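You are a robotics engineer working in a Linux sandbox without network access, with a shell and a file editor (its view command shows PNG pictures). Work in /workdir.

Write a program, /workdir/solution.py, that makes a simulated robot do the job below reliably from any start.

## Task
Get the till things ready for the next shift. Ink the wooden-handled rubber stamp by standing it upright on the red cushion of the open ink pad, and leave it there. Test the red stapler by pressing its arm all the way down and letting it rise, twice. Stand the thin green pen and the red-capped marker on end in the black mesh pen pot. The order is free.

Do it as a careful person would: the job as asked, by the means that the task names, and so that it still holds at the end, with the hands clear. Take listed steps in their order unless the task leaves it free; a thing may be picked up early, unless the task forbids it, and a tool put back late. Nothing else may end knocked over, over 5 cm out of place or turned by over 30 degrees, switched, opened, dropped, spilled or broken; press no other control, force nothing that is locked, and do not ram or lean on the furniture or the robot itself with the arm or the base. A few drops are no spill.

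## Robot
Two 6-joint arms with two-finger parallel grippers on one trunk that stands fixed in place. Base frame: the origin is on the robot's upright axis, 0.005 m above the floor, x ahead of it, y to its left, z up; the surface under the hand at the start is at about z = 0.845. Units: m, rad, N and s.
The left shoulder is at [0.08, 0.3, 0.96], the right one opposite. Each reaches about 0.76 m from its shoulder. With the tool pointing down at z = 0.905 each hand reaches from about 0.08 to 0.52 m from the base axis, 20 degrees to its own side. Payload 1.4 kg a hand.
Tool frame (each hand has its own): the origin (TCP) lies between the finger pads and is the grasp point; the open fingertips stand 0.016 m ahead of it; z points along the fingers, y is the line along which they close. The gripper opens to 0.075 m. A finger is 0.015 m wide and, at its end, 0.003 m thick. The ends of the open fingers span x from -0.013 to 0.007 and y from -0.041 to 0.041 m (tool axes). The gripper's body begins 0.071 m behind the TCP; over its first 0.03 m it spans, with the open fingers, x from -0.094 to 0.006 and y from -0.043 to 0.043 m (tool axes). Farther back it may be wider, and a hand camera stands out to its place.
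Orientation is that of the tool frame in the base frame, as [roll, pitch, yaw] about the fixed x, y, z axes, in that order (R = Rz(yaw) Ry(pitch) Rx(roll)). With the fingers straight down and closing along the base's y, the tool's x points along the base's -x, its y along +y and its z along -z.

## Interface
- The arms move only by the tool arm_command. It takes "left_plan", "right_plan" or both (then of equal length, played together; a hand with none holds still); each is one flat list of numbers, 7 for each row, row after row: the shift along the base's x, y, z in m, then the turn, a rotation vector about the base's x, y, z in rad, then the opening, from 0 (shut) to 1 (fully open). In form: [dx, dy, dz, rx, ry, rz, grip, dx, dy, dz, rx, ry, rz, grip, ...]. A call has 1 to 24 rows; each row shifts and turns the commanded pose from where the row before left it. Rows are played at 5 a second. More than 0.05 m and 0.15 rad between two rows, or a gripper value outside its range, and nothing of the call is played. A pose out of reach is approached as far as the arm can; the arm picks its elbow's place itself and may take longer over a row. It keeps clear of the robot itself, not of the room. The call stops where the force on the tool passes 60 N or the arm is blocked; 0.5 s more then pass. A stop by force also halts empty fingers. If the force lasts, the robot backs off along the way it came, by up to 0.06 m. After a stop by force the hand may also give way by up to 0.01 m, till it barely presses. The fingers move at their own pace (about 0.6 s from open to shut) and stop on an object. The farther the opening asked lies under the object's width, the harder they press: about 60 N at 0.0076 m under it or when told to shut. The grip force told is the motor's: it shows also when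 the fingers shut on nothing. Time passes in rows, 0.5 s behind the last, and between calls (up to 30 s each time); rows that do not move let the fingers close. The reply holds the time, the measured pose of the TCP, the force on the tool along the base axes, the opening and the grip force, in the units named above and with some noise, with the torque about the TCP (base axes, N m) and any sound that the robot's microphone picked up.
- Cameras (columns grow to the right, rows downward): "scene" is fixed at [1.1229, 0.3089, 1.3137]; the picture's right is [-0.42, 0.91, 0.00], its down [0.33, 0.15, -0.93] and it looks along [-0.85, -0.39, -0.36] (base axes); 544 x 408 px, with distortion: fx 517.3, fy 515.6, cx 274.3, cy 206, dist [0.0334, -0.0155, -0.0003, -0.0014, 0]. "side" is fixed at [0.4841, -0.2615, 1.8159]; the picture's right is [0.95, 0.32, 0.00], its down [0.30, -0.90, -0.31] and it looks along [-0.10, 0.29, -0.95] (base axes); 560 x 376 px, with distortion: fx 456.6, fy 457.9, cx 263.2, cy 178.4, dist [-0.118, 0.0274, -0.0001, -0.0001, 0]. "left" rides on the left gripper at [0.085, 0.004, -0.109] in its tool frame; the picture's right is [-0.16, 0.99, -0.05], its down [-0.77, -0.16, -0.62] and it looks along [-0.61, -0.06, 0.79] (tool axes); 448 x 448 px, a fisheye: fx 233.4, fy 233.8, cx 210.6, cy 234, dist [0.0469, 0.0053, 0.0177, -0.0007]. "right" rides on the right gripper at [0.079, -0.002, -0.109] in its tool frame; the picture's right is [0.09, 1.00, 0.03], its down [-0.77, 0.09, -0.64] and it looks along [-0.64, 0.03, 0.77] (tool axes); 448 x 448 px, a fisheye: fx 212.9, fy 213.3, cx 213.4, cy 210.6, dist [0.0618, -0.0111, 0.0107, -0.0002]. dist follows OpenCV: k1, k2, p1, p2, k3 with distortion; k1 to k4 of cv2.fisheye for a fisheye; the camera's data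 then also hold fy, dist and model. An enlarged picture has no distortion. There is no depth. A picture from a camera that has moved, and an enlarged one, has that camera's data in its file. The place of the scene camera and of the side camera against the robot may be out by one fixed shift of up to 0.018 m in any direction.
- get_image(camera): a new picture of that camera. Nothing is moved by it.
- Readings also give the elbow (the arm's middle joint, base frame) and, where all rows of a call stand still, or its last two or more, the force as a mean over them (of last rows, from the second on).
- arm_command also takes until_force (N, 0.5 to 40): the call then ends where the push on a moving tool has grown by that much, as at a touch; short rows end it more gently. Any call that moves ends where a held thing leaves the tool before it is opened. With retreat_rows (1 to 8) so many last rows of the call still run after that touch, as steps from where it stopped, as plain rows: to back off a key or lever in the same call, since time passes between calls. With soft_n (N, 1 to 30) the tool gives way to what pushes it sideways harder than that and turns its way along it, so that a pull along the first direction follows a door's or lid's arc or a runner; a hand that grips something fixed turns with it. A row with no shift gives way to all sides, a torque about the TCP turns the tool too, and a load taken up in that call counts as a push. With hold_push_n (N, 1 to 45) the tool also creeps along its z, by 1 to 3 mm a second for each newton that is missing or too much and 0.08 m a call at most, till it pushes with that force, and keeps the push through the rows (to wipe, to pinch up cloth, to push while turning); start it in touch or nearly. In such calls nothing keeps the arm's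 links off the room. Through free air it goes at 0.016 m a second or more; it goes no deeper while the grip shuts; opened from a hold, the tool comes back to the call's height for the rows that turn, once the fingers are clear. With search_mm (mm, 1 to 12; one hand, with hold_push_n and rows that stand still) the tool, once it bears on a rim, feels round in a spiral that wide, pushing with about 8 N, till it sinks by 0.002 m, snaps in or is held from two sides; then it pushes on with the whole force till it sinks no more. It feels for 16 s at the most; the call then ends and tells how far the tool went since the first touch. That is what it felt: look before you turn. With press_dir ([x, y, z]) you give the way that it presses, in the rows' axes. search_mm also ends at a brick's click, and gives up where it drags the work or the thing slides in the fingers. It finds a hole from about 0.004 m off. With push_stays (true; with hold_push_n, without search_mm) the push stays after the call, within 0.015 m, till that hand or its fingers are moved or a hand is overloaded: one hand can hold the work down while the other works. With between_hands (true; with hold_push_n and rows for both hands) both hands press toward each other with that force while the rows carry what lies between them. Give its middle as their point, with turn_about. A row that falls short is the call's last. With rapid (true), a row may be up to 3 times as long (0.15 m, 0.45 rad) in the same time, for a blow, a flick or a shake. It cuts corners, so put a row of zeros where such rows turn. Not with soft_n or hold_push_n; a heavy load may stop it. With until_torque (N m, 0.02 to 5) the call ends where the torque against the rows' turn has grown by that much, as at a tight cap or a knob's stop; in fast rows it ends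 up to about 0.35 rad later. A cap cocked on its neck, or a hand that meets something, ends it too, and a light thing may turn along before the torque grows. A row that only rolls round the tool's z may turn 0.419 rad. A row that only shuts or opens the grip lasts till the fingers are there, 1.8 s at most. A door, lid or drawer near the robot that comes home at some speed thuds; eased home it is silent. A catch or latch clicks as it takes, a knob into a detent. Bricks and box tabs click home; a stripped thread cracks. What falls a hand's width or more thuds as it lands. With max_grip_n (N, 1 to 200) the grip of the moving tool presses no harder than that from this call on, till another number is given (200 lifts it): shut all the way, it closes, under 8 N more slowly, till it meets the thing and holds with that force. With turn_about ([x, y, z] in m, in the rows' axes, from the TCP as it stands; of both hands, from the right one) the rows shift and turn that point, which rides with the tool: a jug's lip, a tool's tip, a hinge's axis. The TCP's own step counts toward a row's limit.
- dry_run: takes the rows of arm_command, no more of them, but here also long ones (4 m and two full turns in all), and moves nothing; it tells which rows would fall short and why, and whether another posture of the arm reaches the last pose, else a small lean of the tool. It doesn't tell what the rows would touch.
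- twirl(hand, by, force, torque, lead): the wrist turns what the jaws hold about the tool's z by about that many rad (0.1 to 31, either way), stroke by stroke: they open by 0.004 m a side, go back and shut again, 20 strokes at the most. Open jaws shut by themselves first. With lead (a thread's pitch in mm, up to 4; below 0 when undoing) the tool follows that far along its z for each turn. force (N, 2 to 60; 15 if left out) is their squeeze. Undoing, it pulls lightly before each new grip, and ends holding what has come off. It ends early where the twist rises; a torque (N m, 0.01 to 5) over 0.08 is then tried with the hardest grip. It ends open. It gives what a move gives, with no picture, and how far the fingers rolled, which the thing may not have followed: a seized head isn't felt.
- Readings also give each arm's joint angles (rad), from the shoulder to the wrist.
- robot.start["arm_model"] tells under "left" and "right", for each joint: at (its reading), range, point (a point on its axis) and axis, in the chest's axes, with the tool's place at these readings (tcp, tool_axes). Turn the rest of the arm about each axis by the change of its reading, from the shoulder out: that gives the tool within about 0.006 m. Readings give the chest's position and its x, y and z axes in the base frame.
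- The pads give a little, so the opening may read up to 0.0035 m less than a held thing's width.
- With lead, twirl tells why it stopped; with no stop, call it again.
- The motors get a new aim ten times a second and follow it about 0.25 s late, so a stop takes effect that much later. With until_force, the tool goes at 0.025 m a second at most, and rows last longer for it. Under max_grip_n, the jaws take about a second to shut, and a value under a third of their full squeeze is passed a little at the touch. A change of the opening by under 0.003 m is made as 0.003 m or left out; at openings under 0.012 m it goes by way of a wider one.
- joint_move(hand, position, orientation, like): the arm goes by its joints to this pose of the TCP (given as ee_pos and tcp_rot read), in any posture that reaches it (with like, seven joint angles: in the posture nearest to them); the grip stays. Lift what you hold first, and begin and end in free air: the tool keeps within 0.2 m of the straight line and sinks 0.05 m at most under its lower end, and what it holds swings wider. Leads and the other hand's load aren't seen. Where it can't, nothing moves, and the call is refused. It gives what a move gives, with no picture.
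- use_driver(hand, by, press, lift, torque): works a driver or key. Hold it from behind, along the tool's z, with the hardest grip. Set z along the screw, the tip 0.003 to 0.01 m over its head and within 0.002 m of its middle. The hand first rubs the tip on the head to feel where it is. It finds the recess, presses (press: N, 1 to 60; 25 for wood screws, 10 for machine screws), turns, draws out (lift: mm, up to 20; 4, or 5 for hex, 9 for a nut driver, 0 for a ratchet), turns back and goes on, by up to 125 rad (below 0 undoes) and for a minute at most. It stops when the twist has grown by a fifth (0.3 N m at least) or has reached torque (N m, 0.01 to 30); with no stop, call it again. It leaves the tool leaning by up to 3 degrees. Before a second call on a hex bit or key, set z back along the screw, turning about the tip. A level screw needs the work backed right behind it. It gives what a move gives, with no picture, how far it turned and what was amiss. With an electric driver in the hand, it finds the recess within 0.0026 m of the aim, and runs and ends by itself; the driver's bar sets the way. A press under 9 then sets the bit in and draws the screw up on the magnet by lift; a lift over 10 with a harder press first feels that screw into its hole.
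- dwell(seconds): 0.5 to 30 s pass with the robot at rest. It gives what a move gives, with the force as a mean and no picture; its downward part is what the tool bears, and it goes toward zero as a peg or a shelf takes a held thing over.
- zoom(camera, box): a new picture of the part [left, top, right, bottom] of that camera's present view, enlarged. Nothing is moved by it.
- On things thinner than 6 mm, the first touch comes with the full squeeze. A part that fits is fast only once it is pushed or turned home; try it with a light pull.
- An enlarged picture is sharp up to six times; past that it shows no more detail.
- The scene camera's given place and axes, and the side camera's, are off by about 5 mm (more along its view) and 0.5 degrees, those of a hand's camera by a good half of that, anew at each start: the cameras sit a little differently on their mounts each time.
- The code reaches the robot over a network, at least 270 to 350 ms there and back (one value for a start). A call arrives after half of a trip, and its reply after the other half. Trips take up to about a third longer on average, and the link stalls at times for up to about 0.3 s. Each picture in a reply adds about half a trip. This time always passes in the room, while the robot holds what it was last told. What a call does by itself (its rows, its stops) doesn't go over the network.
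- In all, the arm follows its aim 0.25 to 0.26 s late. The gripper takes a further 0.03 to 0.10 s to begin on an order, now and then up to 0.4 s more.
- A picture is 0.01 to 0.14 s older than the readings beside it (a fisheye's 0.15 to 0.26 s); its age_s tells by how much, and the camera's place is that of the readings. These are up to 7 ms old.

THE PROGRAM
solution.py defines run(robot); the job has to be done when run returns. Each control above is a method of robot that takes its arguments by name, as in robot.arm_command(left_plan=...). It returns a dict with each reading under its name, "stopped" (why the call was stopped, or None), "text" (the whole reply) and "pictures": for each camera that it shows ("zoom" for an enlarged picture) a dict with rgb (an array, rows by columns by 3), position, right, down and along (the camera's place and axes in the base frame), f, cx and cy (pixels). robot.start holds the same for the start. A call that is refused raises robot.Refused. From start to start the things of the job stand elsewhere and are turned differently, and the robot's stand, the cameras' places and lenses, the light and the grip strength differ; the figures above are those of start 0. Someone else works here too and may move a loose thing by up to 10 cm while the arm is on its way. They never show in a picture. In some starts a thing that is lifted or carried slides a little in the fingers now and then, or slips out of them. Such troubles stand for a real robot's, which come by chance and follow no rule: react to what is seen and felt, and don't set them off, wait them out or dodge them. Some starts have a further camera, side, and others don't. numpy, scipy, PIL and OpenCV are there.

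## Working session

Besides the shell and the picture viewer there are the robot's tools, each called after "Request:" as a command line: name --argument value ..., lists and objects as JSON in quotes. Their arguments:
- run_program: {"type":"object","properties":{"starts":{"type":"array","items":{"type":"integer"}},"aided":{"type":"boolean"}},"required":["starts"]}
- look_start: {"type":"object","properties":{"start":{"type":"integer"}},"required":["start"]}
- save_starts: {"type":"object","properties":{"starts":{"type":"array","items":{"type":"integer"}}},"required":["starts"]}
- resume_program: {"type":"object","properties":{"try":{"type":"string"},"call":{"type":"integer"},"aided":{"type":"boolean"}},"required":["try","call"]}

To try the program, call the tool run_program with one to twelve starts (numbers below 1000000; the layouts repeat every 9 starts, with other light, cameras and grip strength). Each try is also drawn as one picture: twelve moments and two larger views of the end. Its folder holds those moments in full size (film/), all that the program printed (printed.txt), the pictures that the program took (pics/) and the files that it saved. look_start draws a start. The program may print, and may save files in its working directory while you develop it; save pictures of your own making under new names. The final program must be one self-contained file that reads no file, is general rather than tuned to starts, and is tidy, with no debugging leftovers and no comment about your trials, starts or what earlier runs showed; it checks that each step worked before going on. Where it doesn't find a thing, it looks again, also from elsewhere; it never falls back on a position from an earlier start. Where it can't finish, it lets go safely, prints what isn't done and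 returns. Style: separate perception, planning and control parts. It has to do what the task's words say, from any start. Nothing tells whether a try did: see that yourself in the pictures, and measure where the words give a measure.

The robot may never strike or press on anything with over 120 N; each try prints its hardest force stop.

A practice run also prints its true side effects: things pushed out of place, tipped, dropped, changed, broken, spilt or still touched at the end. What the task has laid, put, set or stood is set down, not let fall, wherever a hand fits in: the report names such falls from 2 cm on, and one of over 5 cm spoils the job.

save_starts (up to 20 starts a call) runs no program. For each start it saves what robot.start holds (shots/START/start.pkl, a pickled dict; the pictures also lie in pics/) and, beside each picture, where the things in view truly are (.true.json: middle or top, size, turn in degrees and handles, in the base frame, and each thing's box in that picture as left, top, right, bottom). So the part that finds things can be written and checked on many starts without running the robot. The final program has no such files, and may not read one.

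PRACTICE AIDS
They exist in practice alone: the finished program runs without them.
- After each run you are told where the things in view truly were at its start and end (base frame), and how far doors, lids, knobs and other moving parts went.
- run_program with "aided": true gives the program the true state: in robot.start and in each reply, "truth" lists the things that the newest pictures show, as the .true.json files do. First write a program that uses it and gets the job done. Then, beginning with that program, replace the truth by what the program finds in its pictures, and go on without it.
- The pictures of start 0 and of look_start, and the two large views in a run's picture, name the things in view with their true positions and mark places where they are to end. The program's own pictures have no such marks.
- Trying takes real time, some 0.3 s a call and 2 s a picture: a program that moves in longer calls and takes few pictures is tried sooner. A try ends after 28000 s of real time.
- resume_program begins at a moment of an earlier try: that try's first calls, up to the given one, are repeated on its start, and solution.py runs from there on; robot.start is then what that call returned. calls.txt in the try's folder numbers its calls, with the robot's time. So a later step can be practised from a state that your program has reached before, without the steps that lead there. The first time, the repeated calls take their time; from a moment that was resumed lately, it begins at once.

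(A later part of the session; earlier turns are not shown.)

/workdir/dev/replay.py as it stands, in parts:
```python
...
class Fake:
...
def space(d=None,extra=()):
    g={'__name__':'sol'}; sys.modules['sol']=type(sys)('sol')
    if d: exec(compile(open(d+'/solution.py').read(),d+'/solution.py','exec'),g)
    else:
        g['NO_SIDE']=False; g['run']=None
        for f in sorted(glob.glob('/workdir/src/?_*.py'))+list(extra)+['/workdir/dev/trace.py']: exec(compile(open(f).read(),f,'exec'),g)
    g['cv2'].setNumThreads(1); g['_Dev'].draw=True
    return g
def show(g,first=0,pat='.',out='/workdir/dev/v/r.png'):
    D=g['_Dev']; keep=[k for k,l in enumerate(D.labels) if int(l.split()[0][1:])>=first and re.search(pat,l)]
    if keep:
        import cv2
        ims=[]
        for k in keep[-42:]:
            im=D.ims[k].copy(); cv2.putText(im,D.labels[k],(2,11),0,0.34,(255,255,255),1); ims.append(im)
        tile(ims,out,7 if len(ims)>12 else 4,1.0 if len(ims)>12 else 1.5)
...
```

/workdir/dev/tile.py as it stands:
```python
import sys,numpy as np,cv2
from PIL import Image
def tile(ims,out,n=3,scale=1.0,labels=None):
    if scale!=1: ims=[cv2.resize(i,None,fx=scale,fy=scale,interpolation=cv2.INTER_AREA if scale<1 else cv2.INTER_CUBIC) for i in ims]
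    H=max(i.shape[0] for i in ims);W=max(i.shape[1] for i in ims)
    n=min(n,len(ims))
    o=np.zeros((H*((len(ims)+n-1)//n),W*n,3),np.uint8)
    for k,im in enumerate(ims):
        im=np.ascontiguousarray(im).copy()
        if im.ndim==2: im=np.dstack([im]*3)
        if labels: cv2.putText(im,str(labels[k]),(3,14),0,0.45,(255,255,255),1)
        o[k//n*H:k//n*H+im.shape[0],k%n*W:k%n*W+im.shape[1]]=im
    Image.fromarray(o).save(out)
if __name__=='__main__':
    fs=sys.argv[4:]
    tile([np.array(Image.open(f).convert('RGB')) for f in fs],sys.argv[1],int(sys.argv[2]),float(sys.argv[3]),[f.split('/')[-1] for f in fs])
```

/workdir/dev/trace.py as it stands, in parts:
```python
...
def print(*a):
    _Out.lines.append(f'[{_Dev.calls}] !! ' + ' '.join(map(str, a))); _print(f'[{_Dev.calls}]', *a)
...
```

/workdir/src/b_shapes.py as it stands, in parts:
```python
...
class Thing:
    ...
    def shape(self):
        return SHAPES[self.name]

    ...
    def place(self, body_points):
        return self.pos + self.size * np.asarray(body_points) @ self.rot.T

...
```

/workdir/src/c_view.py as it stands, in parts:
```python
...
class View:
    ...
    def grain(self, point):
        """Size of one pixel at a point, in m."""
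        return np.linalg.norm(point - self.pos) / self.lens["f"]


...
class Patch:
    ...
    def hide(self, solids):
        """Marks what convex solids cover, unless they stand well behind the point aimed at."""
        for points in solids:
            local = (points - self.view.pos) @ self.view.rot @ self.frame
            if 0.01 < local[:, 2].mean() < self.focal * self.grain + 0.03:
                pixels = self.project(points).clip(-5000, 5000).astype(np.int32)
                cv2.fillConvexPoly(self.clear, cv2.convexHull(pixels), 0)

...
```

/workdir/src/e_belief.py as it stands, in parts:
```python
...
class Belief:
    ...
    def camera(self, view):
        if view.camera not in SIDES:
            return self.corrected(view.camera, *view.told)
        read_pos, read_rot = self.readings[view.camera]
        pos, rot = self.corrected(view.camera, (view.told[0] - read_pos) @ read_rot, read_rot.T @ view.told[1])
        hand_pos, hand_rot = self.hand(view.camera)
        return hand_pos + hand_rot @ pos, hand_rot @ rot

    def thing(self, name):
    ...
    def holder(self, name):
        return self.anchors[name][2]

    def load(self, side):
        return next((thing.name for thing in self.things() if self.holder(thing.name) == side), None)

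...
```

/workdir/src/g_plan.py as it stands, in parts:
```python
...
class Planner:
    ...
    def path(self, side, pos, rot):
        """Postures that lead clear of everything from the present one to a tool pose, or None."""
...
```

```bash
cd /workdir; cat runs/014_start18/printed.txt | tail -20; grep -n "does not show" -B45 runs/014_start18/trace.txt | cut -c1-170; cat dev/ed.py dev/p.py dev/pics.py dev/calls.py
```

```text
[139] Setback in standing the pen in the pot: the pen is no longer where it was
[180] Setback in standing the pen in the pot: the pen does not show in the fingers
[492] All done.
[492] cpu 164 calls 492 robot time 730.9
580-    fit #156 le pen s0.79 v0.85 z0.3 vote 0.25 size 0.987 err [4.1 7.1 5.2] yaw 0.2
581-    fit #157 sc pen s0.56 v1.00 z1.0 vote 0.06 size 0.985 err [4.5 7.6 5.1] yaw 0.0
582-[158 t245] confirm pen 0 0.5566
583-    fit #156 le pen s0.78 v0.87 z0.1 vote 0.24 size 0.987 err [3.6 7.6 5.2] yaw 0.1
584-    fit #157 sc pen s0.56 v1.00 z1.0 vote 0.06 size 0.986 err [4.3 8.1 5.1] yaw -0.0
585-[158 t245] confirm pen 1 0.3474
586-[158 t245] recheck pen 0.0009
587-    fit #163 le marker s0.87 v0.93 z0.4 vote 0.35 size 0.981 err [4.6 9.6 4.8] yaw 0.3
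588-    fit #163 le pot s0.60 v0.58 z0.3 vote 0.06 size 0.979 err [2.7 7.7 3.4] yaw 0.0
589-    fit #163 le pen s0.76 v0.82 z0.2 vote 0.21 size 0.985 err [4.3 7.7 5.2] yaw -0.0
590-    fit #164 sc pen s0.54 v1.00 z0.6 vote 0.04 size 0.984 err [4.6 8.  5.2] yaw -0.1
591-[165 t252] confirm pen 0 0.4631
592-    fit #163 le pen s0.75 v0.82 z0.0 vote 0.21 size 0.985 err [3.9 8.2 5.2] yaw -0.1
593-    fit #164 sc pen s0.54 v1.00 z0.6 vote 0.04 size 0.984 err [4.5 8.3 5.2] yaw -0.2
594-[165 t252] confirm pen 1 0.2503
595-[165 t252] recheck pen 0.0005
596-[166 t255] step 31.8257 14.0 20.6 [-0.741  0.716  0.   ] [5.4, -4.5, 0.2]
597-[167 t256] step 11.2956 7.2956 7.8 [ 0.661 -0.278  0.   ] [5.5, -3.7, 2.3]
598-[168 t258] step 3.5252 5.0 0.2 [ 1.347 -0.592  0.   ] [8.5, -5.2, 3.0]
599-[169 t259] step 3.3325 10.0 0.2 [ 1.468 -0.27   0.   ] [-10.9, 6.6, -1.0]
600-[170 t260] step 3.3409 15.0 0.9 [ 3.392 -2.046  0.   ] [0.6, 0.3, 2.2]
601-[171 t261] step 2.646 20.0 1.0 [ 2.807 -1.631  0.   ] [0.8, -0.3, 1.5]
602-[172 t262] down at grasp pen 0.0025
603-    fit #173 le marker s0.50 v0.81 z0.3 vote -0.00 size 0.980 err [4.5 9.7 4.9] yaw 0.3
604-    fit #173 le pot s0.82 v0.32 z0.2 vote 0.10 size 0.979 err [2.7 7.8 3.4] yaw 0.0
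605-    fit #173 le pen s0.59 v0.71 z0.5 vote 0.06 size 0.984 err [4.  8.  5.2] yaw -0.3
606-    fit #174 sc pen s0.44 v0.85 z0.5 vote -0.06 size 0.984 err [4.3 8.2 5.2] yaw -0.3
607-[175 t262] confirm pen 0 0.1122
608-    fit #173 le pen s0.58 v0.71 z0.1 vote 0.06 size 0.984 err [3.4 8.6 5.2] yaw -0.4
609-    fit #174 sc pen s0.44 v0.85 z0.6 vote -0.05 size 0.984 err [4.1 8.5 5.2] yaw -0.4
610-[175 t262] confirm pen 1 -0.1018
611-    fit #173 le pen s0.57 v0.73 z0.2 vote 0.05 size 0.984 err [3.8 7.7 4.6] yaw -0.4
612-    fit #174 sc pen s0.43 v0.85 z0.3 vote -0.06 size 0.984 err [3.9 7.9 4.5] yaw -0.3
613-[175 t262] confirm pen 2 -0.1984
614-[175 t262] recheck pen 0.0008
615-[176 t267] gripped pen 0.0083
616-[176 t267] grasp [0.702 0.341 0.112] -0.2102 [ 6.634  0.788 14.152]
617-    fit #178 le marker s0.73 v1.00 z0.3 vote 0.23 size 0.980 err [4.5 9.6 4.9] yaw 0.3
618-    fit #179 sc pen s0.52 v0.94 z0.4 vote 0.02 size 0.984 err [3.6 8.4 5.2] yaw 0.1
619-[180 t269] confirm pen 0 0.0404
620-    fit #179 sc pen s0.53 v0.94 z0.2 vote 0.02 size 0.984 err [3.8 8.1 5.2] yaw 0.0
621-[180 t269] confirm pen 1 -0.1027
622-    fit #179 sc pen s0.53 v0.94 z0.1 vote 0.02 size 0.984 err [3.7 8.2 5.2] yaw 0.0
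623-[180 t269] confirm pen 2 -0.1625
624-[180 t269] load pen False 0.0083 [-0.04  -0.002  0.015]
625:[180] !! Setback in standing the pen in the pot: the pen does not show in the fingers
def sub(f,a,b):
    import glob
    f=glob.glob('/workdir/src/'+f+'_*.py')[0] if len(f)==1 else f
    s=open(f).read(); assert s.count(a)==1,(f,a,s.count(a)); open(f,'w').write(s.replace(a,b))
def between(f,a,b,new):
    import glob
    f=glob.glob('/workdir/src/'+f+'_*.py')[0] if len(f)==1 else f
    s=open(f).read(); assert s.count(a)==1,(f,a,s.count(a)); i=s.index(a); j=s.index(b,i+1) if b else len(s); open(f,'w').write(s[:i]+new+s[j:])
from ed import *
sub('i','''class Mishap(Setback):
    """A setback that is no fault of the plan."""


''','')
sub('h','''class Arm:''','''class Mishap(Setback):
    """A setback that is no fault of the plan."""


class Arm:''')
sub('h','''                raise Setback(reply["stopped"])
''','''                raise (Mishap if "held thing" in reply["stopped"] else Setback)(reply["stopped"])
''')
sub('h','''    def move(self, pos, rot, tolerance=0.002):
        """Goes straight to a pose in free air, and makes up for what the soft joints fall short."""
        for _ in range(4):
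            way, twist = self.error(pos, rot)
            if np.linalg.norm(way) < tolerance and np.linalg.norm(twist) < 12 * tolerance:
                return
            self.shift(way, twist)
''','''    def is_at(self, pos, rot, distance, angle=None):
        way, twist = self.error(pos, rot)
        return np.linalg.norm(way) < distance and np.linalg.norm(twist) < (angle or 0.008 + 8 * distance)

    def move(self, pos, rot, tolerance=0.002):
        """Goes straight to a pose in free air, and makes up for what the soft joints fall short."""
        for _ in range(4):
            if not self.is_at(pos, rot, tolerance):
                self.shift(*self.error(pos, rot))
''')
sub('h','''        Gives how far past the pose that was (below 0: short of it), or None if nothing was met.  The joints
        stick for some millimetres even in free air, so only a halt over several steps counts as a touch.
''','''        Gives how far short of the pose it ends.  The joints stick for some millimetres even in free air, so
        only a halt over several steps counts as a touch.
''')
sub('h','''                self.ease_off()
                return -left
''','''                self.shift(-self.lead[:3], -self.lead[3:])
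                return left
''')
sub('h','''            elif left < -beyond:
                return None
''','''            elif left < -beyond:
                return left
''')
sub('h','''    def ease_off(self):
        self.shift(-self.lead[:3], -self.lead[3:])

''','')
sub('b','''        return self.pos + self.size * np.asarray(body_points) @ self.rot.T
''','''        return self.pos + self.size * np.asarray(body_points) @ self.rot.T

    def distance(self, other):
        """The farthest that any of its points lies from where it is in another pose."""
        return np.linalg.norm(self.place(self.shape.points) - other.place(self.shape.points), axis=1).max()
''')
"""pics.py RUN first last [cols scale]: the pictures that the program took between two calls."""
import sys; sys.path.insert(0,'/workdir/dev')
from replay import *
import cv2
f=Fake(sys.argv[1]); a,b=int(sys.argv[2]),int(sys.argv[3]); ims=[]
for i in range(1,min(b+1,len(f.log))):
    r=f.reply(i)
    if i>=a:
        for c,p in r['pictures'].items():
            im=np.zeros((448,560,3),np.uint8); q=((p['rgb']/255.)**0.7*255).astype(np.uint8)[:448,:560]; im[:q.shape[0],:q.shape[1]]=q
            cv2.putText(im,f"#{i} {f.log[i][1].get('camera')}",(4,16),0,0.55,(255,255,0),1); ims.append(im)
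tile(ims,'/workdir/dev/v/p.png',int(sys.argv[4]) if len(sys.argv)>4 else 3,float(sys.argv[5]) if len(sys.argv)>5 else 0.85)
"""calls.py RUN first last thing: readings and the thing's true place call by call."""
import pickle,sys,numpy as np
L=pickle.load(open(sys.argv[1]+'/log.pkl','rb'))
for i in range(int(sys.argv[2]),min(int(sys.argv[3])+1,len(L))):
    n,kw,r=L[i]
    if n!='arm_command': continue
    s='left' if 'left_plan' in kw else 'right'; rows=np.array(kw[s+'_plan']).reshape(-1,7)
    tr=[(t['centre'],t['yaw']) for nm in sys.argv[4:] for t in r.get('truth') or [] if t['name']==nm]
    print(i,s[0],len(rows),(rows[:,:3].sum(0)*1000).round(0),'g',rows[-1,6].round(2),r[s+'_ee_pos'],'gap',r[s+'_finger_gap'],'gf',r[s+'_gripper_force'],'F',r[s+'_wrist_force'],tr,'STOP' if r['stopped'] else '',[l for l in r['text'].split('\n') if 'sound' in l or 'heard' in l or 'thud' in l])
```

View /workdir/runs/014_start18/film.png

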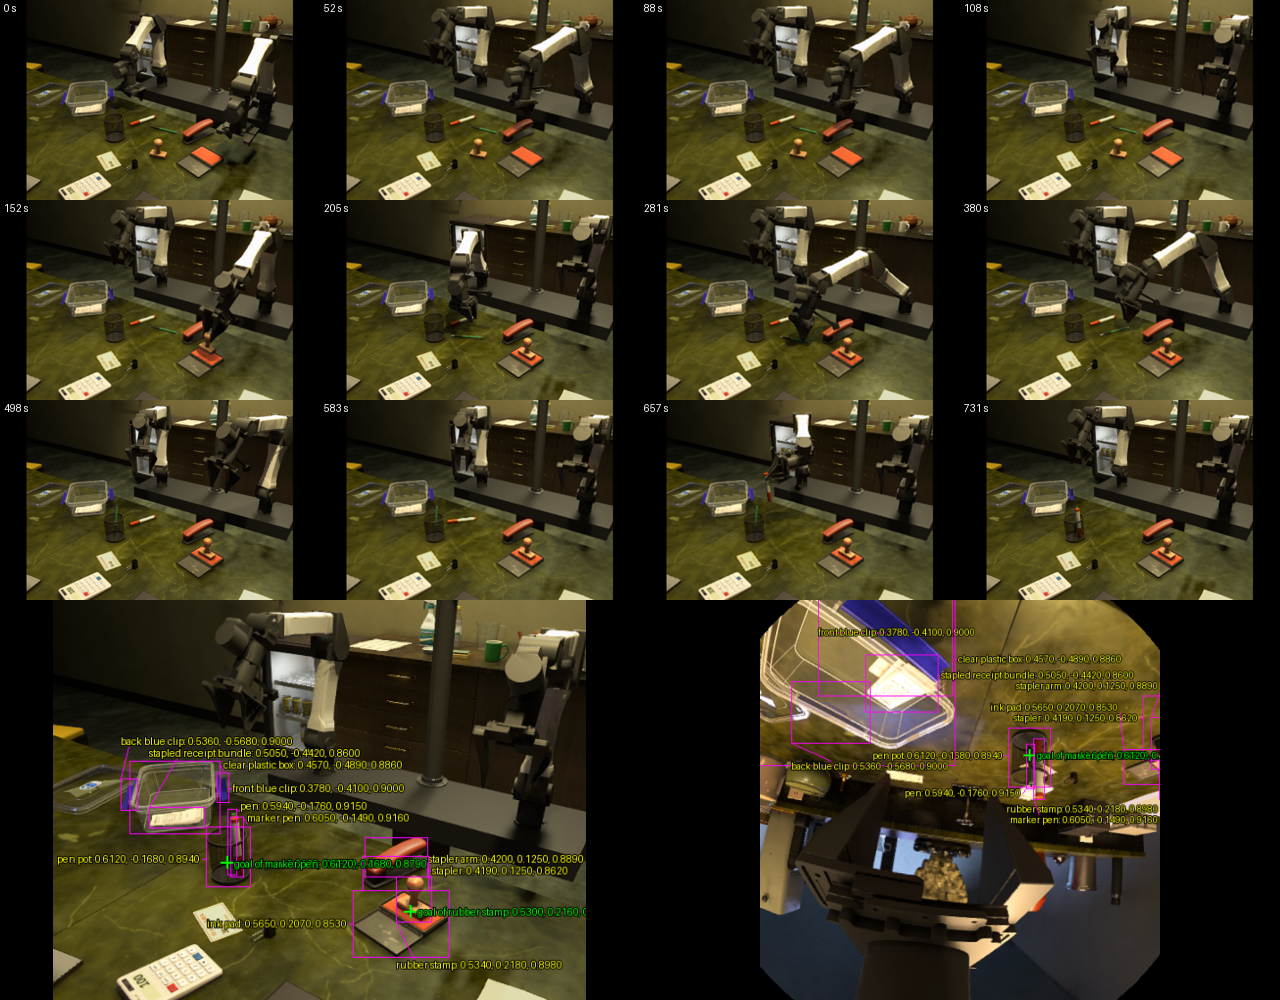

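```bash
cd /workdir; python dev/pics.py runs/014_start18 163 180 3 0.8
```

```text
(no output)
```

View /workdir/dev/v/p.png

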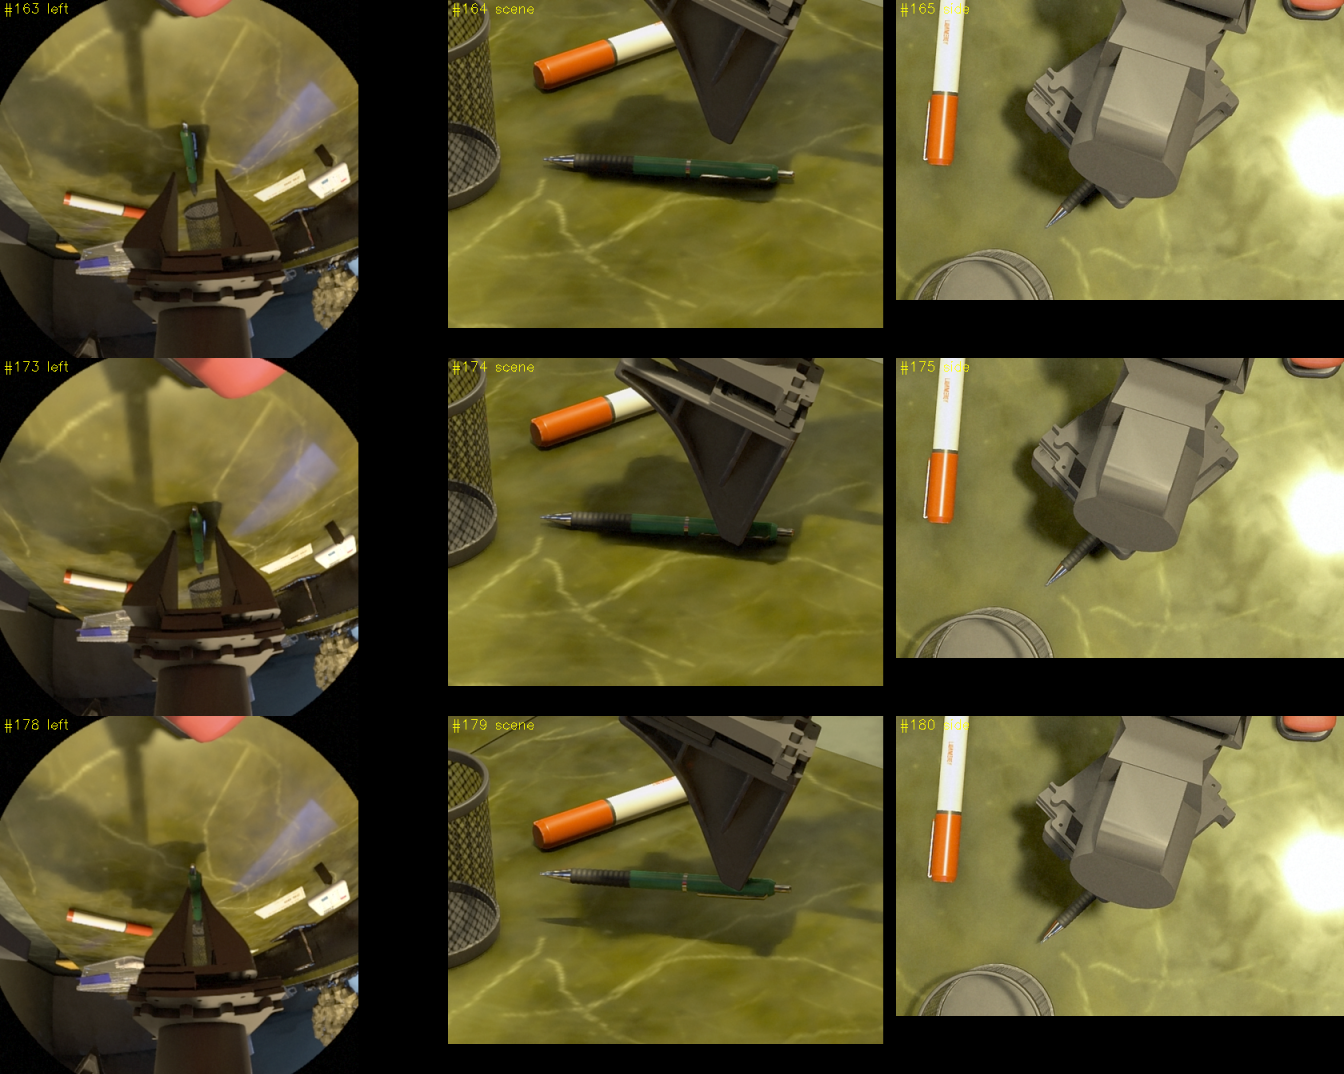

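```bash
cd /workdir; mkdir -p dev/set; cat > dev/dump.py <<'EOF'
"""dump.py RUN: keeps, for each picture and thing, the best fit of the run's own program."""
import sys; sys.path.insert(0,'/workdir/dev')
from replay import *
import io,contextlib
d=sys.argv[1].rstrip('/'); g=space(d); g['_draw']=lambda *a,**k:None
T=g['TRACE']; best={}; last={}
fit=g['fit']
def fit2(prior,view,name,solids):
    last['solids']=solids; return fit(prior,view,name,solids)
g['fit']=fit2
def trace(kind,*a):
    if kind=='fit':
        view,name,prior,fitted,edges,vote=a; th=fitted.thing(name); key=(view.lens['call'],name)
        t=g['_Dev'].T.get(g['_NAME'].get(name))
        if t is None: return
        c=np.array(t.get('centre',t.get('top'))); m=th.place([0,0,{'stamp':.039,'pad':.014,'pot':.0485,'stapler':.017}.get(name,0)])
        if key not in best or vote>best[key]['vote']:
            best[key]=dict(call=key[0],name=name,camera=view.camera,lens=view.lens,pose=fitted.camera(view),thing=(th.pos,th.rot,th.size),solids=[s.astype(np.float32) for s in last['solids']],vote=vote,support=edges.support,seen=edges.seen,err=m-c,held=bool(fitted.holder(name)))
g['TRACE']=trace
try:
    with contextlib.redirect_stdout(io.StringIO()): g['run'](Fake(d))
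except End as e: print(e)
pickle.dump(list(best.values()),open('/workdir/dev/set/'+os.path.basename(d)+'.pkl','wb')); print(d,len(best))
EOF
(ls -d runs/014_* runs/013_start{5,15} | xargs -P 2 -n 1 python dev/dump.py > dev/set/log.txt 2>&1 &) ; ls runs | wc -l; df -h /workdir | tail -1
```

```text
35
/dev/vda        252G  3.3G   78G   4% /
```

Request:
run_program --starts '[19,20,21,22,23,24,25,26]' --aided true

```text
start 19: the program ran to its end; ended at 531 s after 364 calls; force stops 0; side effects: none; picture: runs/015_start19/film.png
truly, at the start (base frame, m): rubber stamp middle [0.652, 0.029, 0.893], turned -93.0 degrees; ink pad top [0.572, 0.156, 0.868], turned -70.0 degrees; pen middle [0.52, -0.081, 0.859], turned -97.0 degrees; pen pot middle [0.681, -0.198, 0.904], turned -97.0 degrees; stapler arm middle [0.455, 0.0, 0.896], turned to -0.0 degrees (shut 0.0, open 9.0); marker pen middle [0.501, -0.207, 0.863], turned 24.0 degrees; front blue clip middle [0.507, -0.502, 0.909], turned to 160.0 degrees (shut 0.0, open 160.0); ink pad middle [0.606, 0.168, 0.862], turned -70.0 degrees; stapled receipt bundle middle [0.633, -0.466, 0.869], turned -107.0 degrees; stapler middle [0.454, -0.002, 0.87], turned 65.0 degrees; clear plastic box middle [0.615, -0.53, 0.895], turned -104.0 degrees; back blue clip middle [0.723, -0.558, 0.909], turned to 160.0 degrees (shut 0.0, open 160.0); place mat middle [0.727, 0.596, 0.855], its own corners [[0.547, 0.805, 0.856], [0.606, 0.366, 0.857], [0.901, 0.394, 0.856], [0.842, 0.832, 0.858]], 100% lying open
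truly, at the end (base frame, m): rubber stamp middle [0.578, 0.156, 0.907], turned -70.0 degrees; ink pad top [0.572, 0.156, 0.868], turned -70.0 degrees; pen middle [0.704, -0.201, 0.928], turned -8.0 degrees; pen pot middle [0.681, -0.198, 0.904], turned -97.0 degrees; stapler arm middle [0.455, 0.0, 0.896], turned to -0.0 degrees (shut 0.0, open 9.0); marker pen middle [0.685, -0.203, 0.922], turned 145.0 degrees; front blue clip middle [0.507, -0.502, 0.909], turned to 160.0 degrees (shut 0.0, open 160.0); ink pad middle [0.606, 0.168, 0.862], turned -70.0 degrees; stapled receipt bundle middle [0.633, -0.466, 0.869], turned -107.0 degrees; clear plastic box middle [0.615, -0.53, 0.895], turned -104.0 degrees; stapler middle [0.454, -0.002, 0.87], turned 64.0 degrees
truly, parts that move: stapler arm turns from 0 (shut) to 9 (open) degrees: -0 at the start, -0 to 9 on the way, -0 at the end; front blue clip turns from 0 (shut) to 160 (open) degrees: 160 at the start, 160 to 160 on the way, 160 at the end; back blue clip turns from 0 (shut) to 160 (open) degrees: 160 at the start, 160 to 160 on the way, 160 at the end; printer feed button slides from 0 (shut) to 3 (open) mm: -0 at the start, -0 to -0 on the way, -0 at the end; left bar cupboard door turns from 0 (shut) to 108 (open) degrees: 0 at the start, 0 to 0 on the way, 0 at the end
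[212] Setback in standing the marker in the pot: the marker is no longer where it was
[364] All done.
[364] cpu 116 calls 364 robot time 530.8

start 20: the program ran to its end; ended at 494 s after 355 calls; force stops 0; side effects: none; picture: runs/015_start20/film.png
truly, at the start (base frame, m): rubber stamp middle [0.653, 0.047, 0.879], turned -83.0 degrees; ink pad top [0.556, 0.188, 0.854], turned -79.0 degrees; pen middle [0.53, -0.048, 0.845], turned -88.0 degrees; pen pot middle [0.671, -0.162, 0.889], turned -70.0 degrees; stapler arm middle [0.456, 0.092, 0.883], turned to -0.0 degrees (shut 0.0, open 9.0); marker pen middle [0.514, -0.182, 0.849], turned 12.0 degrees; front blue clip middle [0.453, -0.479, 0.895], turned to 160.0 degrees (shut 0.0, open 160.0); ink pad middle [0.591, 0.195, 0.848], turned -79.0 degrees; stapler middle [0.455, 0.092, 0.857], turned -8.0 degrees; stapled receipt bundle middle [0.584, -0.467, 0.856], turned -119.0 degrees; clear plastic box middle [0.554, -0.527, 0.881], turned -116.0 degrees; back blue clip middle [0.655, -0.575, 0.895], turned to 160.0 degrees (shut 0.0, open 160.0)
truly, at the end (base frame, m): rubber stamp middle [0.562, 0.189, 0.894], turned -80.0 degrees; ink pad top [0.556, 0.188, 0.855], turned -79.0 degrees; pen middle [0.69, -0.166, 0.909], turned -8.0 degrees; pen pot middle [0.671, -0.162, 0.889], turned -70.0 degrees; stapler arm middle [0.456, 0.092, 0.883], turned to -0.0 degrees (shut 0.0, open 9.0); marker pen middle [0.672, -0.139, 0.911], turned 10.0 degrees; front blue clip middle [0.453, -0.479, 0.895], turned to 160.0 degrees (shut 0.0, open 160.0); ink pad middle [0.591, 0.195, 0.849], turned -79.0 degrees; stapler middle [0.455, 0.092, 0.857], turned -8.0 degrees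; stapled receipt bundle middle [0.584, -0.467, 0.856], turned -119.0 degrees; clear plastic box middle [0.554, -0.527, 0.881], turned -116.0 degrees; back blue clip middle [0.655, -0.575, 0.895], turned to 160.0 degrees (shut 0.0, open 160.0)
truly, parts that move: stapler arm turns from 0 (shut) to 9 (open) degrees: -0 at the start, -0 to 9 on the way, -0 at the end; front blue clip turns from 0 (shut) to 160 (open) degrees: 160 at the start, 160 to 160 on the way, 160 at the end; back blue clip turns from 0 (shut) to 160 (open) degrees: 160 at the start, 160 to 160 on the way, 160 at the end; printer feed button slides from 0 (shut) to 3 (open) mm: -0 at the start, -0 to -0 on the way, -0 at the end; left bar cupboard door turns from 0 (shut) to 108 (open) degrees: 0 at the start, 0 to 0 on the way, 0 at the end
[355] All done.
[355] cpu 108 calls 355 robot time 493.9

start 21: the program ran to its end; ended at 725 s after 489 calls; force stops 0; side effects: none; picture: runs/015_start21/film.png
truly, at the start (base frame, m): rubber stamp middle [0.643, 0.101, 0.88], turned -75.0 degrees; ink pad top [0.608, 0.235, 0.855], turned -106.0 degrees; pen middle [0.517, -0.031, 0.846], turned -89.0 degrees; pen pot middle [0.662, -0.148, 0.888], turned -101.0 degrees; stapler arm middle [0.484, 0.075, 0.885], turned to -0.0 degrees (shut 0.0, open 9.0); marker pen middle [0.527, -0.142, 0.85], turned -17.0 degrees; stapled receipt bundle middle [0.506, -0.436, 0.857], turned -73.0 degrees; clear plastic box middle [0.529, -0.499, 0.882], turned -70.0 degrees; front blue clip middle [0.424, -0.538, 0.896], turned to 160.0 degrees (shut 0.0, open 160.0); ink pad middle [0.643, 0.225, 0.849], turned -106.0 degrees; stapler middle [0.483, 0.074, 0.859], turned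 18.0 degrees; back blue clip middle [0.634, -0.461, 0.896], turned to 160.0 degrees (shut 0.0, open 160.0); binder clip middle [0.761, 0.059, 0.849], turned -61.0 degrees
truly, at the end (base frame, m): rubber stamp middle [0.611, 0.237, 0.894], turned -104.0 degrees; ink pad top [0.608, 0.235, 0.855], turned -106.0 degrees; pen middle [0.684, -0.145, 0.91], turned 10.0 degrees; pen pot middle [0.662, -0.148, 0.888], turned -101.0 degrees; stapler arm middle [0.484, 0.075, 0.885], turned to -0.0 degrees (shut 0.0, open 9.0); marker pen middle [0.655, -0.149, 0.909], turned 113.0 degrees; stapled receipt bundle middle [0.506, -0.436, 0.857], turned -73.0 degrees; front blue clip middle [0.424, -0.538, 0.896], turned to 160.0 degrees (shut 0.0, open 160.0); clear plastic box middle [0.529, -0.499, 0.882], turned -70.0 degrees; back blue clip middle [0.634, -0.461, 0.896], turned to 160.0 degrees (shut 0.0, open 160.0); stapler middle [0.483, 0.074, 0.859], turned 18.0 degrees; ink pad middle [0.643, 0.225, 0.849], turned -106.0 degrees
truly, parts that move: stapler arm turns from 0 (shut) to 9 (open) degrees: -0 at the start, -0 to 9 on the way, -0 at the end; front blue clip turns from 0 (shut) to 160 (open) degrees: 160 at the start, 160 to 160 on the way, 160 at the end; back blue clip turns from 0 (shut) to 160 (open) degrees: 160 at the start, 160 to 160 on the way, 160 at the end; printer feed button slides from 0 (shut) to 3 (open) mm: -0 at the start, -0 to -0 on the way, -0 at the end; left bar cupboard door turns from 0 (shut) to 108 (open) degrees: 0 at the start, 0 to 0 on the way, 0 at the end
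[287] Setback in standing the marker in the pot: the marker is no longer where it was
[390] Setback in standing the marker in the pot: stopped in row 4 (right hand): the held thing left the tool; the commanded pose is now the measured one
[489] All done.
[489] cpu 164 calls 489 robot time 724.4

start 22: the program ran to its end; ended at 637 s after 443 calls; force stops 0; side effects: none; picture: runs/015_start22/film.png
truly, at the start (base frame, m): rubber stamp middle [0.594, -0.117, 0.889], turned -110.0 degrees; ink pad top [0.529, 0.058, 0.864], turned -81.0 degrees; pen middle [0.445, -0.161, 0.855], turned -85.0 degrees; pen pot middle [0.595, -0.313, 0.9], turned -86.0 degrees; stapler arm middle [0.463, -0.038, 0.888], turned to -0.0 degrees (shut 0.0, open 9.0); marker pen middle [0.424, -0.303, 0.859], turned 5.0 degrees; stapler middle [0.461, -0.038, 0.865], turned -22.0 degrees; ink pad middle [0.565, 0.063, 0.858], turned -81.0 degrees; stapled receipt bundle middle [0.443, -0.6, 0.865], turned -129.0 degrees; front blue clip middle [0.312, -0.589, 0.905], turned to 160.0 degrees (shut 0.0, open 160.0); clear plastic box middle [0.403, -0.654, 0.891], turned -126.0 degrees; voucher card middle [0.734, -0.197, 0.85], turned -109.0 degrees; back blue clip middle [0.494, -0.719, 0.905], turned to 160.0 degrees (shut 0.0, open 160.0); place mat middle [0.804, 0.44, 0.851], its own corners [[0.67, 0.681, 0.852], [0.637, 0.24, 0.852], [0.932, 0.206, 0.852], [0.965, 0.647, 0.854]], 100% lying open; binder clip middle [0.804, -0.113, 0.858], turned -110.0 degrees
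truly, at the end (base frame, m): rubber stamp middle [0.528, 0.06, 0.903], turned -82.0 degrees; ink pad top [0.529, 0.058, 0.864], turned -81.0 degrees; pen middle [0.601, -0.317, 0.913], turned 122.0 degrees; pen pot middle [0.596, -0.313, 0.9], turned -87.0 degrees; stapler arm middle [0.463, -0.038, 0.888], turned to -0.0 degrees (shut 0.0, open 9.0); marker pen middle [0.581, -0.326, 0.923], turned 16.0 degrees; front blue clip middle [0.312, -0.589, 0.905], turned to 160.0 degrees (shut 0.0, open 160.0); stapled receipt bundle middle [0.443, -0.6, 0.865], turned -129.0 degrees; stapler middle [0.461, -0.038, 0.865], turned -22.0 degrees; clear plastic box middle [0.403, -0.654, 0.891], turned -126.0 degrees; ink pad middle [0.565, 0.063, 0.858], turned -81.0 degrees
truly, parts that move: stapler arm turns from 0 (shut) to 9 (open) degrees: -0 at the start, -0 to 9 on the way, -0 at the end; front blue clip turns from 0 (shut) to 160 (open) degrees: 160 at the start, 160 to 160 on the way, 160 at the end; back blue clip turns from 0 (shut) to 160 (open) degrees: 160 at the start, 160 to 160 on the way, 160 at the end; printer feed button slides from 0 (shut) to 3 (open) mm: -0 at the start, -0 to -0 on the way, -0 at the end; left bar cupboard door turns from 0 (shut) to 108 (open) degrees: 0 at the start, 0 to 0 on the way, 0 at the end
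[163] Setback in standing the pen in the pot: stopped in row 18 (right hand): the held thing left the tool; the commanded pose is now the measured one
[205] Setback in standing the pen in the pot: stopped in row 6 (right hand): the held thing left the tool; the commanded pose is now the measured one
[443] All done.
[443] cpu 132 calls 443 robot time 637.2

start 23: the program ran to its end; ended at 530 s after 377 calls; force stops 0; side effects: none; picture: runs/015_start23/film.png
truly, at the start (base frame, m): rubber stamp middle [0.545, 0.019, 0.888], turned -92.0 degrees; ink pad top [0.512, 0.196, 0.863], turned -91.0 degrees; pen middle [0.421, -0.075, 0.854], turned -104.0 degrees; pen pot middle [0.577, -0.184, 0.9], turned -102.0 degrees; stapler arm middle [0.41, 0.113, 0.888], turned to -0.0 degrees (shut 0.0, open 9.0); marker pen middle [0.42, -0.181, 0.858], turned 1.0 degrees; front blue clip middle [0.385, -0.416, 0.904], turned to 160.0 degrees (shut 0.0, open 160.0); ink pad middle [0.548, 0.195, 0.857], turned -91.0 degrees; stapled receipt bundle middle [0.503, -0.474, 0.864], turned -150.0 degrees; stapler middle [0.409, 0.114, 0.864], turned -44.0 degrees; clear plastic box middle [0.446, -0.51, 0.89], turned -147.0 degrees; voucher card middle [0.681, -0.148, 0.849], turned -54.0 degrees; back blue clip middle [0.507, -0.604, 0.904], turned to 160.0 degrees (shut 0.0, open 160.0); binder clip middle [0.731, 0.042, 0.858], turned -65.0 degrees; place mat middle [0.709, 0.582, 0.851], its own corners [[0.551, 0.807, 0.851], [0.566, 0.365, 0.852], [0.862, 0.363, 0.851], [0.847, 0.805, 0.853]], 100% lying open
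truly, at the end (base frame, m): rubber stamp middle [0.516, 0.196, 0.902], turned -91.0 degrees; ink pad top [0.512, 0.196, 0.863], turned -91.0 degrees; pen middle [0.585, -0.194, 0.914], turned 6.0 degrees; pen pot middle [0.578, -0.184, 0.9], turned -102.0 degrees; stapler arm middle [0.41, 0.113, 0.888], turned to -0.0 degrees (shut 0.0, open 9.0); marker pen middle [0.572, -0.178, 0.917], turned 2.0 degrees; front blue clip middle [0.385, -0.416, 0.904], turned to 160.0 degrees (shut 0.0, open 160.0); clear plastic box middle [0.446, -0.51, 0.89], turned -147.0 degrees; stapled receipt bundle middle [0.503, -0.474, 0.864], turned -150.0 degrees; ink pad middle [0.548, 0.195, 0.857], turned -91.0 degrees; stapler middle [0.409, 0.114, 0.864], turned -44.0 degrees; back blue clip middle [0.507, -0.604, 0.904], turned to 160.0 degrees (shut 0.0, open 160.0); voucher card middle [0.681, -0.148, 0.849], turned -54.0 degrees
truly, parts that move: stapler arm turns from 0 (shut) to 9 (open) degrees: -0 at the start, -0 to 9 on the way, -0 at the end; front blue clip turns from 0 (shut) to 160 (open) degrees: 160 at the start, 160 to 160 on the way, 160 at the end; back blue clip turns from 0 (shut) to 160 (open) degrees: 160 at the start, 160 to 160 on the way, 160 at the end; printer feed button slides from 0 (shut) to 3 (open) mm: -0 at the start, -0 to -0 on the way, -0 at the end
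[134] Setback in standing the pen in the pot: the pen is no longer where it was
[377] All done.
[377] cpu 112 calls 377 robot time 530.1

start 24: the program ran to its end; ended at 662 s after 453 calls; force stops 0; side effects: none; picture: runs/015_start24/film.png
truly, at the start (base frame, m): rubber stamp middle [0.677, 0.038, 0.882], turned -76.0 degrees; ink pad top [0.577, 0.198, 0.857], turned -105.0 degrees; pen middle [0.51, -0.029, 0.848], turned -106.0 degrees; pen pot middle [0.673, -0.171, 0.894], turned -80.0 degrees; stapler arm middle [0.504, 0.09, 0.886], turned to -0.0 degrees (shut 0.0, open 9.0); marker pen middle [0.515, -0.161, 0.852], turned 4.0 degrees; stapled receipt bundle middle [0.532, -0.454, 0.858], turned -91.0 degrees; front blue clip middle [0.422, -0.525, 0.898], turned to 160.0 degrees (shut 0.0, open 160.0); ink pad middle [0.612, 0.189, 0.851], turned -105.0 degrees; stapler middle [0.502, 0.09, 0.86], turned -1.0 degrees; clear plastic box middle [0.534, -0.521, 0.884], turned -88.0 degrees; back blue clip middle [0.645, -0.516, 0.898], turned to 160.0 degrees (shut 0.0, open 160.0)
truly, at the end (base frame, m): rubber stamp middle [0.581, 0.199, 0.896], turned -105.0 degrees; ink pad top [0.577, 0.198, 0.857], turned -105.0 degrees; pen middle [0.679, -0.173, 0.908], turned 3.0 degrees; pen pot middle [0.673, -0.171, 0.894], turned -80.0 degrees; stapler arm middle [0.504, 0.09, 0.886], turned to -0.0 degrees (shut 0.0, open 9.0); marker pen middle [0.678, -0.151, 0.917], turned -149.0 degrees; front blue clip middle [0.422, -0.525, 0.898], turned to 160.0 degrees (shut 0.0, open 160.0); stapled receipt bundle middle [0.532, -0.454, 0.858], turned -91.0 degrees; clear plastic box middle [0.534, -0.521, 0.884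], turned -88.0 degrees; ink pad middle [0.612, 0.189, 0.851], turned -105.0 degrees; stapler middle [0.502, 0.09, 0.86], turned -1.0 degrees; back blue clip middle [0.645, -0.516, 0.898], turned to 160.0 degrees (shut 0.0, open 160.0)
truly, parts that move: stapler arm turns from 0 (shut) to 9 (open) degrees: -0 at the start, -0 to 9 on the way, -0 at the end; front blue clip turns from 0 (shut) to 160 (open) degrees: 160 at the start, 160 to 160 on the way, 160 at the end; back blue clip turns from 0 (shut) to 160 (open) degrees: 160 at the start, 160 to 160 on the way, 160 at the end; printer feed button slides from 0 (shut) to 3 (open) mm: -0 at the start, -0 to -0 on the way, -0 at the end; left bar cupboard door turns from 0 (shut) to 108 (open) degrees: 0 at the start, 0 to 0 on the way, 0 at the end
[350] Setback in standing the marker in the pot: the marker is no longer where it was
[453] All done.
[453] cpu 143 calls 453 robot time 661.9

start 25: the program ran to its end; ended at 497 s after 351 calls; force stops 0; side effects: none; picture: runs/015_start25/film.png
truly, at the start (base frame, m): rubber stamp middle [0.665, 0.028, 0.899], turned -105.0 degrees; ink pad top [0.569, 0.185, 0.874], turned -72.0 degrees; pen middle [0.519, -0.059, 0.865], turned -92.0 degrees; pen pot middle [0.665, -0.194, 0.908], turned -81.0 degrees; stapler arm middle [0.473, 0.056, 0.9], turned to -0.0 degrees (shut 0.0, open 9.0); marker pen middle [0.526, -0.182, 0.869], turned -5.0 degrees; ink pad middle [0.604, 0.196, 0.868], turned -72.0 degrees; front blue clip middle [0.524, -0.507, 0.915], turned to 160.0 degrees (shut 0.0, open 160.0); stapler middle [0.472, 0.055, 0.875], turned 62.0 degrees; stapled receipt bundle middle [0.652, -0.479, 0.875], turned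 -112.0 degrees; clear plastic box middle [0.629, -0.543, 0.901], turned -109.0 degrees; back blue clip middle [0.735, -0.579, 0.915], turned to 160.0 degrees (shut 0.0, open 160.0)
truly, at the end (base frame, m): rubber stamp middle [0.569, 0.186, 0.913], turned -71.0 degrees; ink pad top [0.569, 0.185, 0.874], turned -72.0 degrees; pen middle [0.671, -0.198, 0.922], turned 1.0 degrees; pen pot middle [0.666, -0.194, 0.908], turned -81.0 degrees; stapler arm middle [0.472, 0.06, 0.9], turned to -0.0 degrees (shut 0.0, open 9.0); marker pen middle [0.66, -0.175, 0.93], turned -42.0 degrees; front blue clip middle [0.524, -0.507, 0.915], turned to 160.0 degrees (shut 0.0, open 160.0); ink pad middle [0.604, 0.196, 0.868], turned -72.0 degrees; stapler middle [0.472, 0.058, 0.875], turned 61.0 degrees; stapled receipt bundle middle [0.652, -0.479, 0.875], turned -112.0 degrees; clear plastic box middle [0.629, -0.543, 0.901], turned -109.0 degrees
truly, parts that move: stapler arm turns from 0 (shut) to 9 (open) degrees: -0 at the start, -0 to 9 on the way, -0 at the end; front blue clip turns from 0 (shut) to 160 (open) degrees: 160 at the start, 160 to 160 on the way, 160 at the end; back blue clip turns from 0 (shut) to 160 (open) degrees: 160 at the start, 160 to 160 on the way, 160 at the end; printer feed button slides from 0 (shut) to 3 (open) mm: -0 at the start, -0 to -0 on the way, -0 at the end; left bar cupboard door turns from 0 (shut) to 108 (open) degrees: 0 at the start, 0 to 0 on the way, 0 at the end
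[351] All done.
[351] cpu 103 calls 351 robot time 497.2

start 26: the program ran to its end; ended at 590 s after 410 calls; force stops 0; side effects: none; picture: runs/015_start26/film.png
truly, at the start (base frame, m): rubber stamp middle [0.596, -0.013, 0.887], turned -101.0 degrees; ink pad top [0.551, 0.132, 0.862], turned -78.0 degrees; pen middle [0.449, -0.062, 0.853], turned -106.0 degrees; pen pot middle [0.586, -0.205, 0.899], turned -100.0 degrees; stapler arm middle [0.41, 0.058, 0.887], turned to -0.0 degrees (shut 0.0, open 9.0); marker pen middle [0.442, -0.191, 0.858], turned 1.0 degrees; stapled receipt bundle middle [0.418, -0.497, 0.864], turned -54.0 degrees; stapler middle [0.409, 0.057, 0.864], turned 37.0 degrees; back blue clip middle [0.547, -0.48, 0.903], turned to 160.0 degrees (shut 0.0, open 160.0); ink pad middle [0.586, 0.139, 0.856], turned -78.0 degrees; clear plastic box middle [0.46, -0.55, 0.889], turned -51.0 degrees; front blue clip middle [0.372, -0.62, 0.903], turned to 160.0 degrees (shut 0.0, open 160.0); voucher card middle [0.72, -0.17, 0.849], turned -80.0 degrees
truly, at the end (base frame, m): rubber stamp middle [0.549, 0.133, 0.901], turned -78.0 degrees; ink pad top [0.551, 0.132, 0.862], turned -78.0 degrees; pen middle [0.593, -0.206, 0.914], turned -4.0 degrees; pen pot middle [0.587, -0.205, 0.899], turned -100.0 degrees; stapler arm middle [0.41, 0.058, 0.887], turned to -0.0 degrees (shut 0.0, open 9.0); marker pen middle [0.583, -0.228, 0.923], turned -29.0 degrees; stapled receipt bundle middle [0.418, -0.497, 0.864], turned -54.0 degrees; back blue clip middle [0.547, -0.48, 0.903], turned to 160.0 degrees (shut 0.0, open 160.0); clear plastic box middle [0.46, -0.55, 0.889], turned -51.0 degrees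; front blue clip middle [0.372, -0.62, 0.903], turned to 160.0 degrees (shut 0.0, open 160.0); stapler middle [0.409, 0.057, 0.864], turned 37.0 degrees; ink pad middle [0.586, 0.139, 0.856], turned -78.0 degrees; voucher card middle [0.72, -0.17, 0.849], turned -80.0 degrees
truly, parts that move: stapler arm turns from 0 (shut) to 9 (open) degrees: -0 at the start, -0 to 9 on the way, -0 at the end; back blue clip turns from 0 (shut) to 160 (open) degrees: 160 at the start, 160 to 160 on the way, 160 at the end; front blue clip turns from 0 (shut) to 160 (open) degrees: 160 at the start, 160 to 160 on the way, 160 at the end; printer feed button slides from 0 (shut) to 3 (open) mm: -0 at the start, -0 to -0 on the way, -0 at the end; left bar cupboard door turns from 0 (shut) to 108 (open) degrees: 0 at the start, 0 to 0 on the way, 0 at the end
[410] All done.
[410] cpu 118 calls 410 robot time 590.2
```

```bash
cd /workdir; cat dev/set/log.txt; ls -la dev/set; pgrep -f dump.py
```

```text
runs/013_start5 358
runs/013_start15 431
runs/014_start14 380
runs/014_start13 475
runs/014_start17 359
runs/014_start16 452
runs/014_start7 326
runs/014_start18 464
total 876392
drwxr-xr-x 2 agent agent      4096 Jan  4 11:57 .
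drwxr-xr-x 4 agent agent      4096 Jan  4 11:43 ..
-rw-r--r-- 1 agent agent 112757897 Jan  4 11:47 013_start15.pkl
-rw-r--r-- 1 agent agent  98790786 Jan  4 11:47 013_start5.pkl
-rw-r--r-- 1 agent agent 128822461 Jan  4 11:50 014_start13.pkl
-rw-r--r-- 1 agent agent 104973100 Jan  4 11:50 014_start14.pkl
-rw-r--r-- 1 agent agent 130538190 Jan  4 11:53 014_start16.pkl
-rw-r--r-- 1 agent agent  98296173 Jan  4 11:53 014_start17.pkl
-rw-r--r-- 1 agent agent 132542043 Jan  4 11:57 014_start18.pkl
-rw-r--r-- 1 agent agent  90655313 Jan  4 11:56 014_start7.pkl
-rw-r--r-- 1 agent agent       166 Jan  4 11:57 log.txt
```

```bash
cd /workdir; cat > dev/sup.py <<'EOF'
"""sup.py name [extra.py]: support at the recorded fits, and at wrong places, with the present sources."""
import sys; sys.path.insert(0,'/workdir/dev')
from replay import *
name=sys.argv[1]; g=space(None,[x for x in sys.argv[2:] if x.endswith('.py')]); rng=np.random.default_rng(0)
ims=[]; allp=[]; alln=[]
def support(view,th,solids):
    fine=g['Patch'](view,th.middle,1.25*th.shape.radius*th.size+0.008,max(view.grain(th.middle),0.0006)); fine.hide(solids)
    return fine.edges(th,max(1.0,0.0015/fine.grain))
for f in sorted(glob.glob('/workdir/dev/set/*.pkl')):
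    R=[r for r in pickle.load(open(f,'rb'))]
    off=np.median([r['err'] for r in R if r['vote']>0.2],0)
    R=[r for r in R if r['name']==name and np.linalg.norm(r['err']-off)<0.006]
    out={}
    for r in R:
        v=g['View'](r['camera'],r['lens']); v.pos,v.rot=r['pose']; th=g['Thing'](name,*r['thing'])
        e=support(v,th,r['solids']); kind=('hand' if r['camera'] in('left','right') else r['camera'])
        if abs(th.rot[2,0])>0.6 and not r['held']: kind='potted'
        wrong=g['Thing'](name,th.pos+th.rot[:,1]*0.02*rng.choice([-1,1])+[0,0,0.02],th.rot,th.size); n=support(v,wrong,r['solids'])
        out.setdefault(kind,[]).append(e.support); allp.append(e.support)
        if n.seen>0.3: alln.append(n.support)
        if e.support<0.5 and kind!='potted':
            im=g['_draw'](v,th); g['cv2'].putText(im,f"{f[-15:-4]} #{r['call']} {e.support:.2f}",(2,11),0,0.36,(255,255,255),1); ims.append(im)
    print(os.path.basename(f)[:-4].ljust(12),'  '.join(f"{k} n{len(x)} {np.percentile(x,10):.2f}/{np.median(x):.2f}" for k,x in sorted(out.items())))
print('pos',np.percentile(allp,[2,5,10,25,50]).round(2),'neg',np.percentile(alln,[50,90,99,100]).round(2),len(ims))
if ims: tile([ims[k] for k in sorted(set(np.linspace(0,len(ims)-1,28).astype(int)))],'/workdir/dev/v/r.png',7,1.0)
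EOF
timeout 540 python dev/sup.py pen
```

```text
013_start15  hand n32 0.54/0.85  scene n23 0.48/0.85  side n17 0.78/0.88
013_start5   hand n26 0.66/0.82  scene n13 0.76/0.80  side n11 0.63/0.80
014_start13  hand n38 0.83/0.90  potted n2 0.76/0.80  scene n26 0.66/0.86  side n20 0.85/0.94
014_start14  hand n36 0.69/0.78  potted n5 0.41/0.71  scene n20 0.43/0.73  side n14 0.58/0.79
014_start16  hand n22 0.70/0.89  potted n14 0.59/0.73  scene n11 0.77/0.85  side n10 0.86/0.91
014_start17  hand n24 0.68/0.83  potted n8 0.25/0.71  scene n17 0.64/0.76  side n9 0.84/0.91
014_start18  hand n33 0.70/0.85  potted n5 0.40/0.54  scene n24 0.51/0.73  side n21 0.65/0.80
014_start7   hand n18 0.68/0.84  potted n10 0.17/0.57  scene n11 0.82/0.86  side n8 0.79/0.93
pos [0.33 0.52 0.6  0.74 0.84] neg [0.03 0.19 0.66 0.78] 15
```

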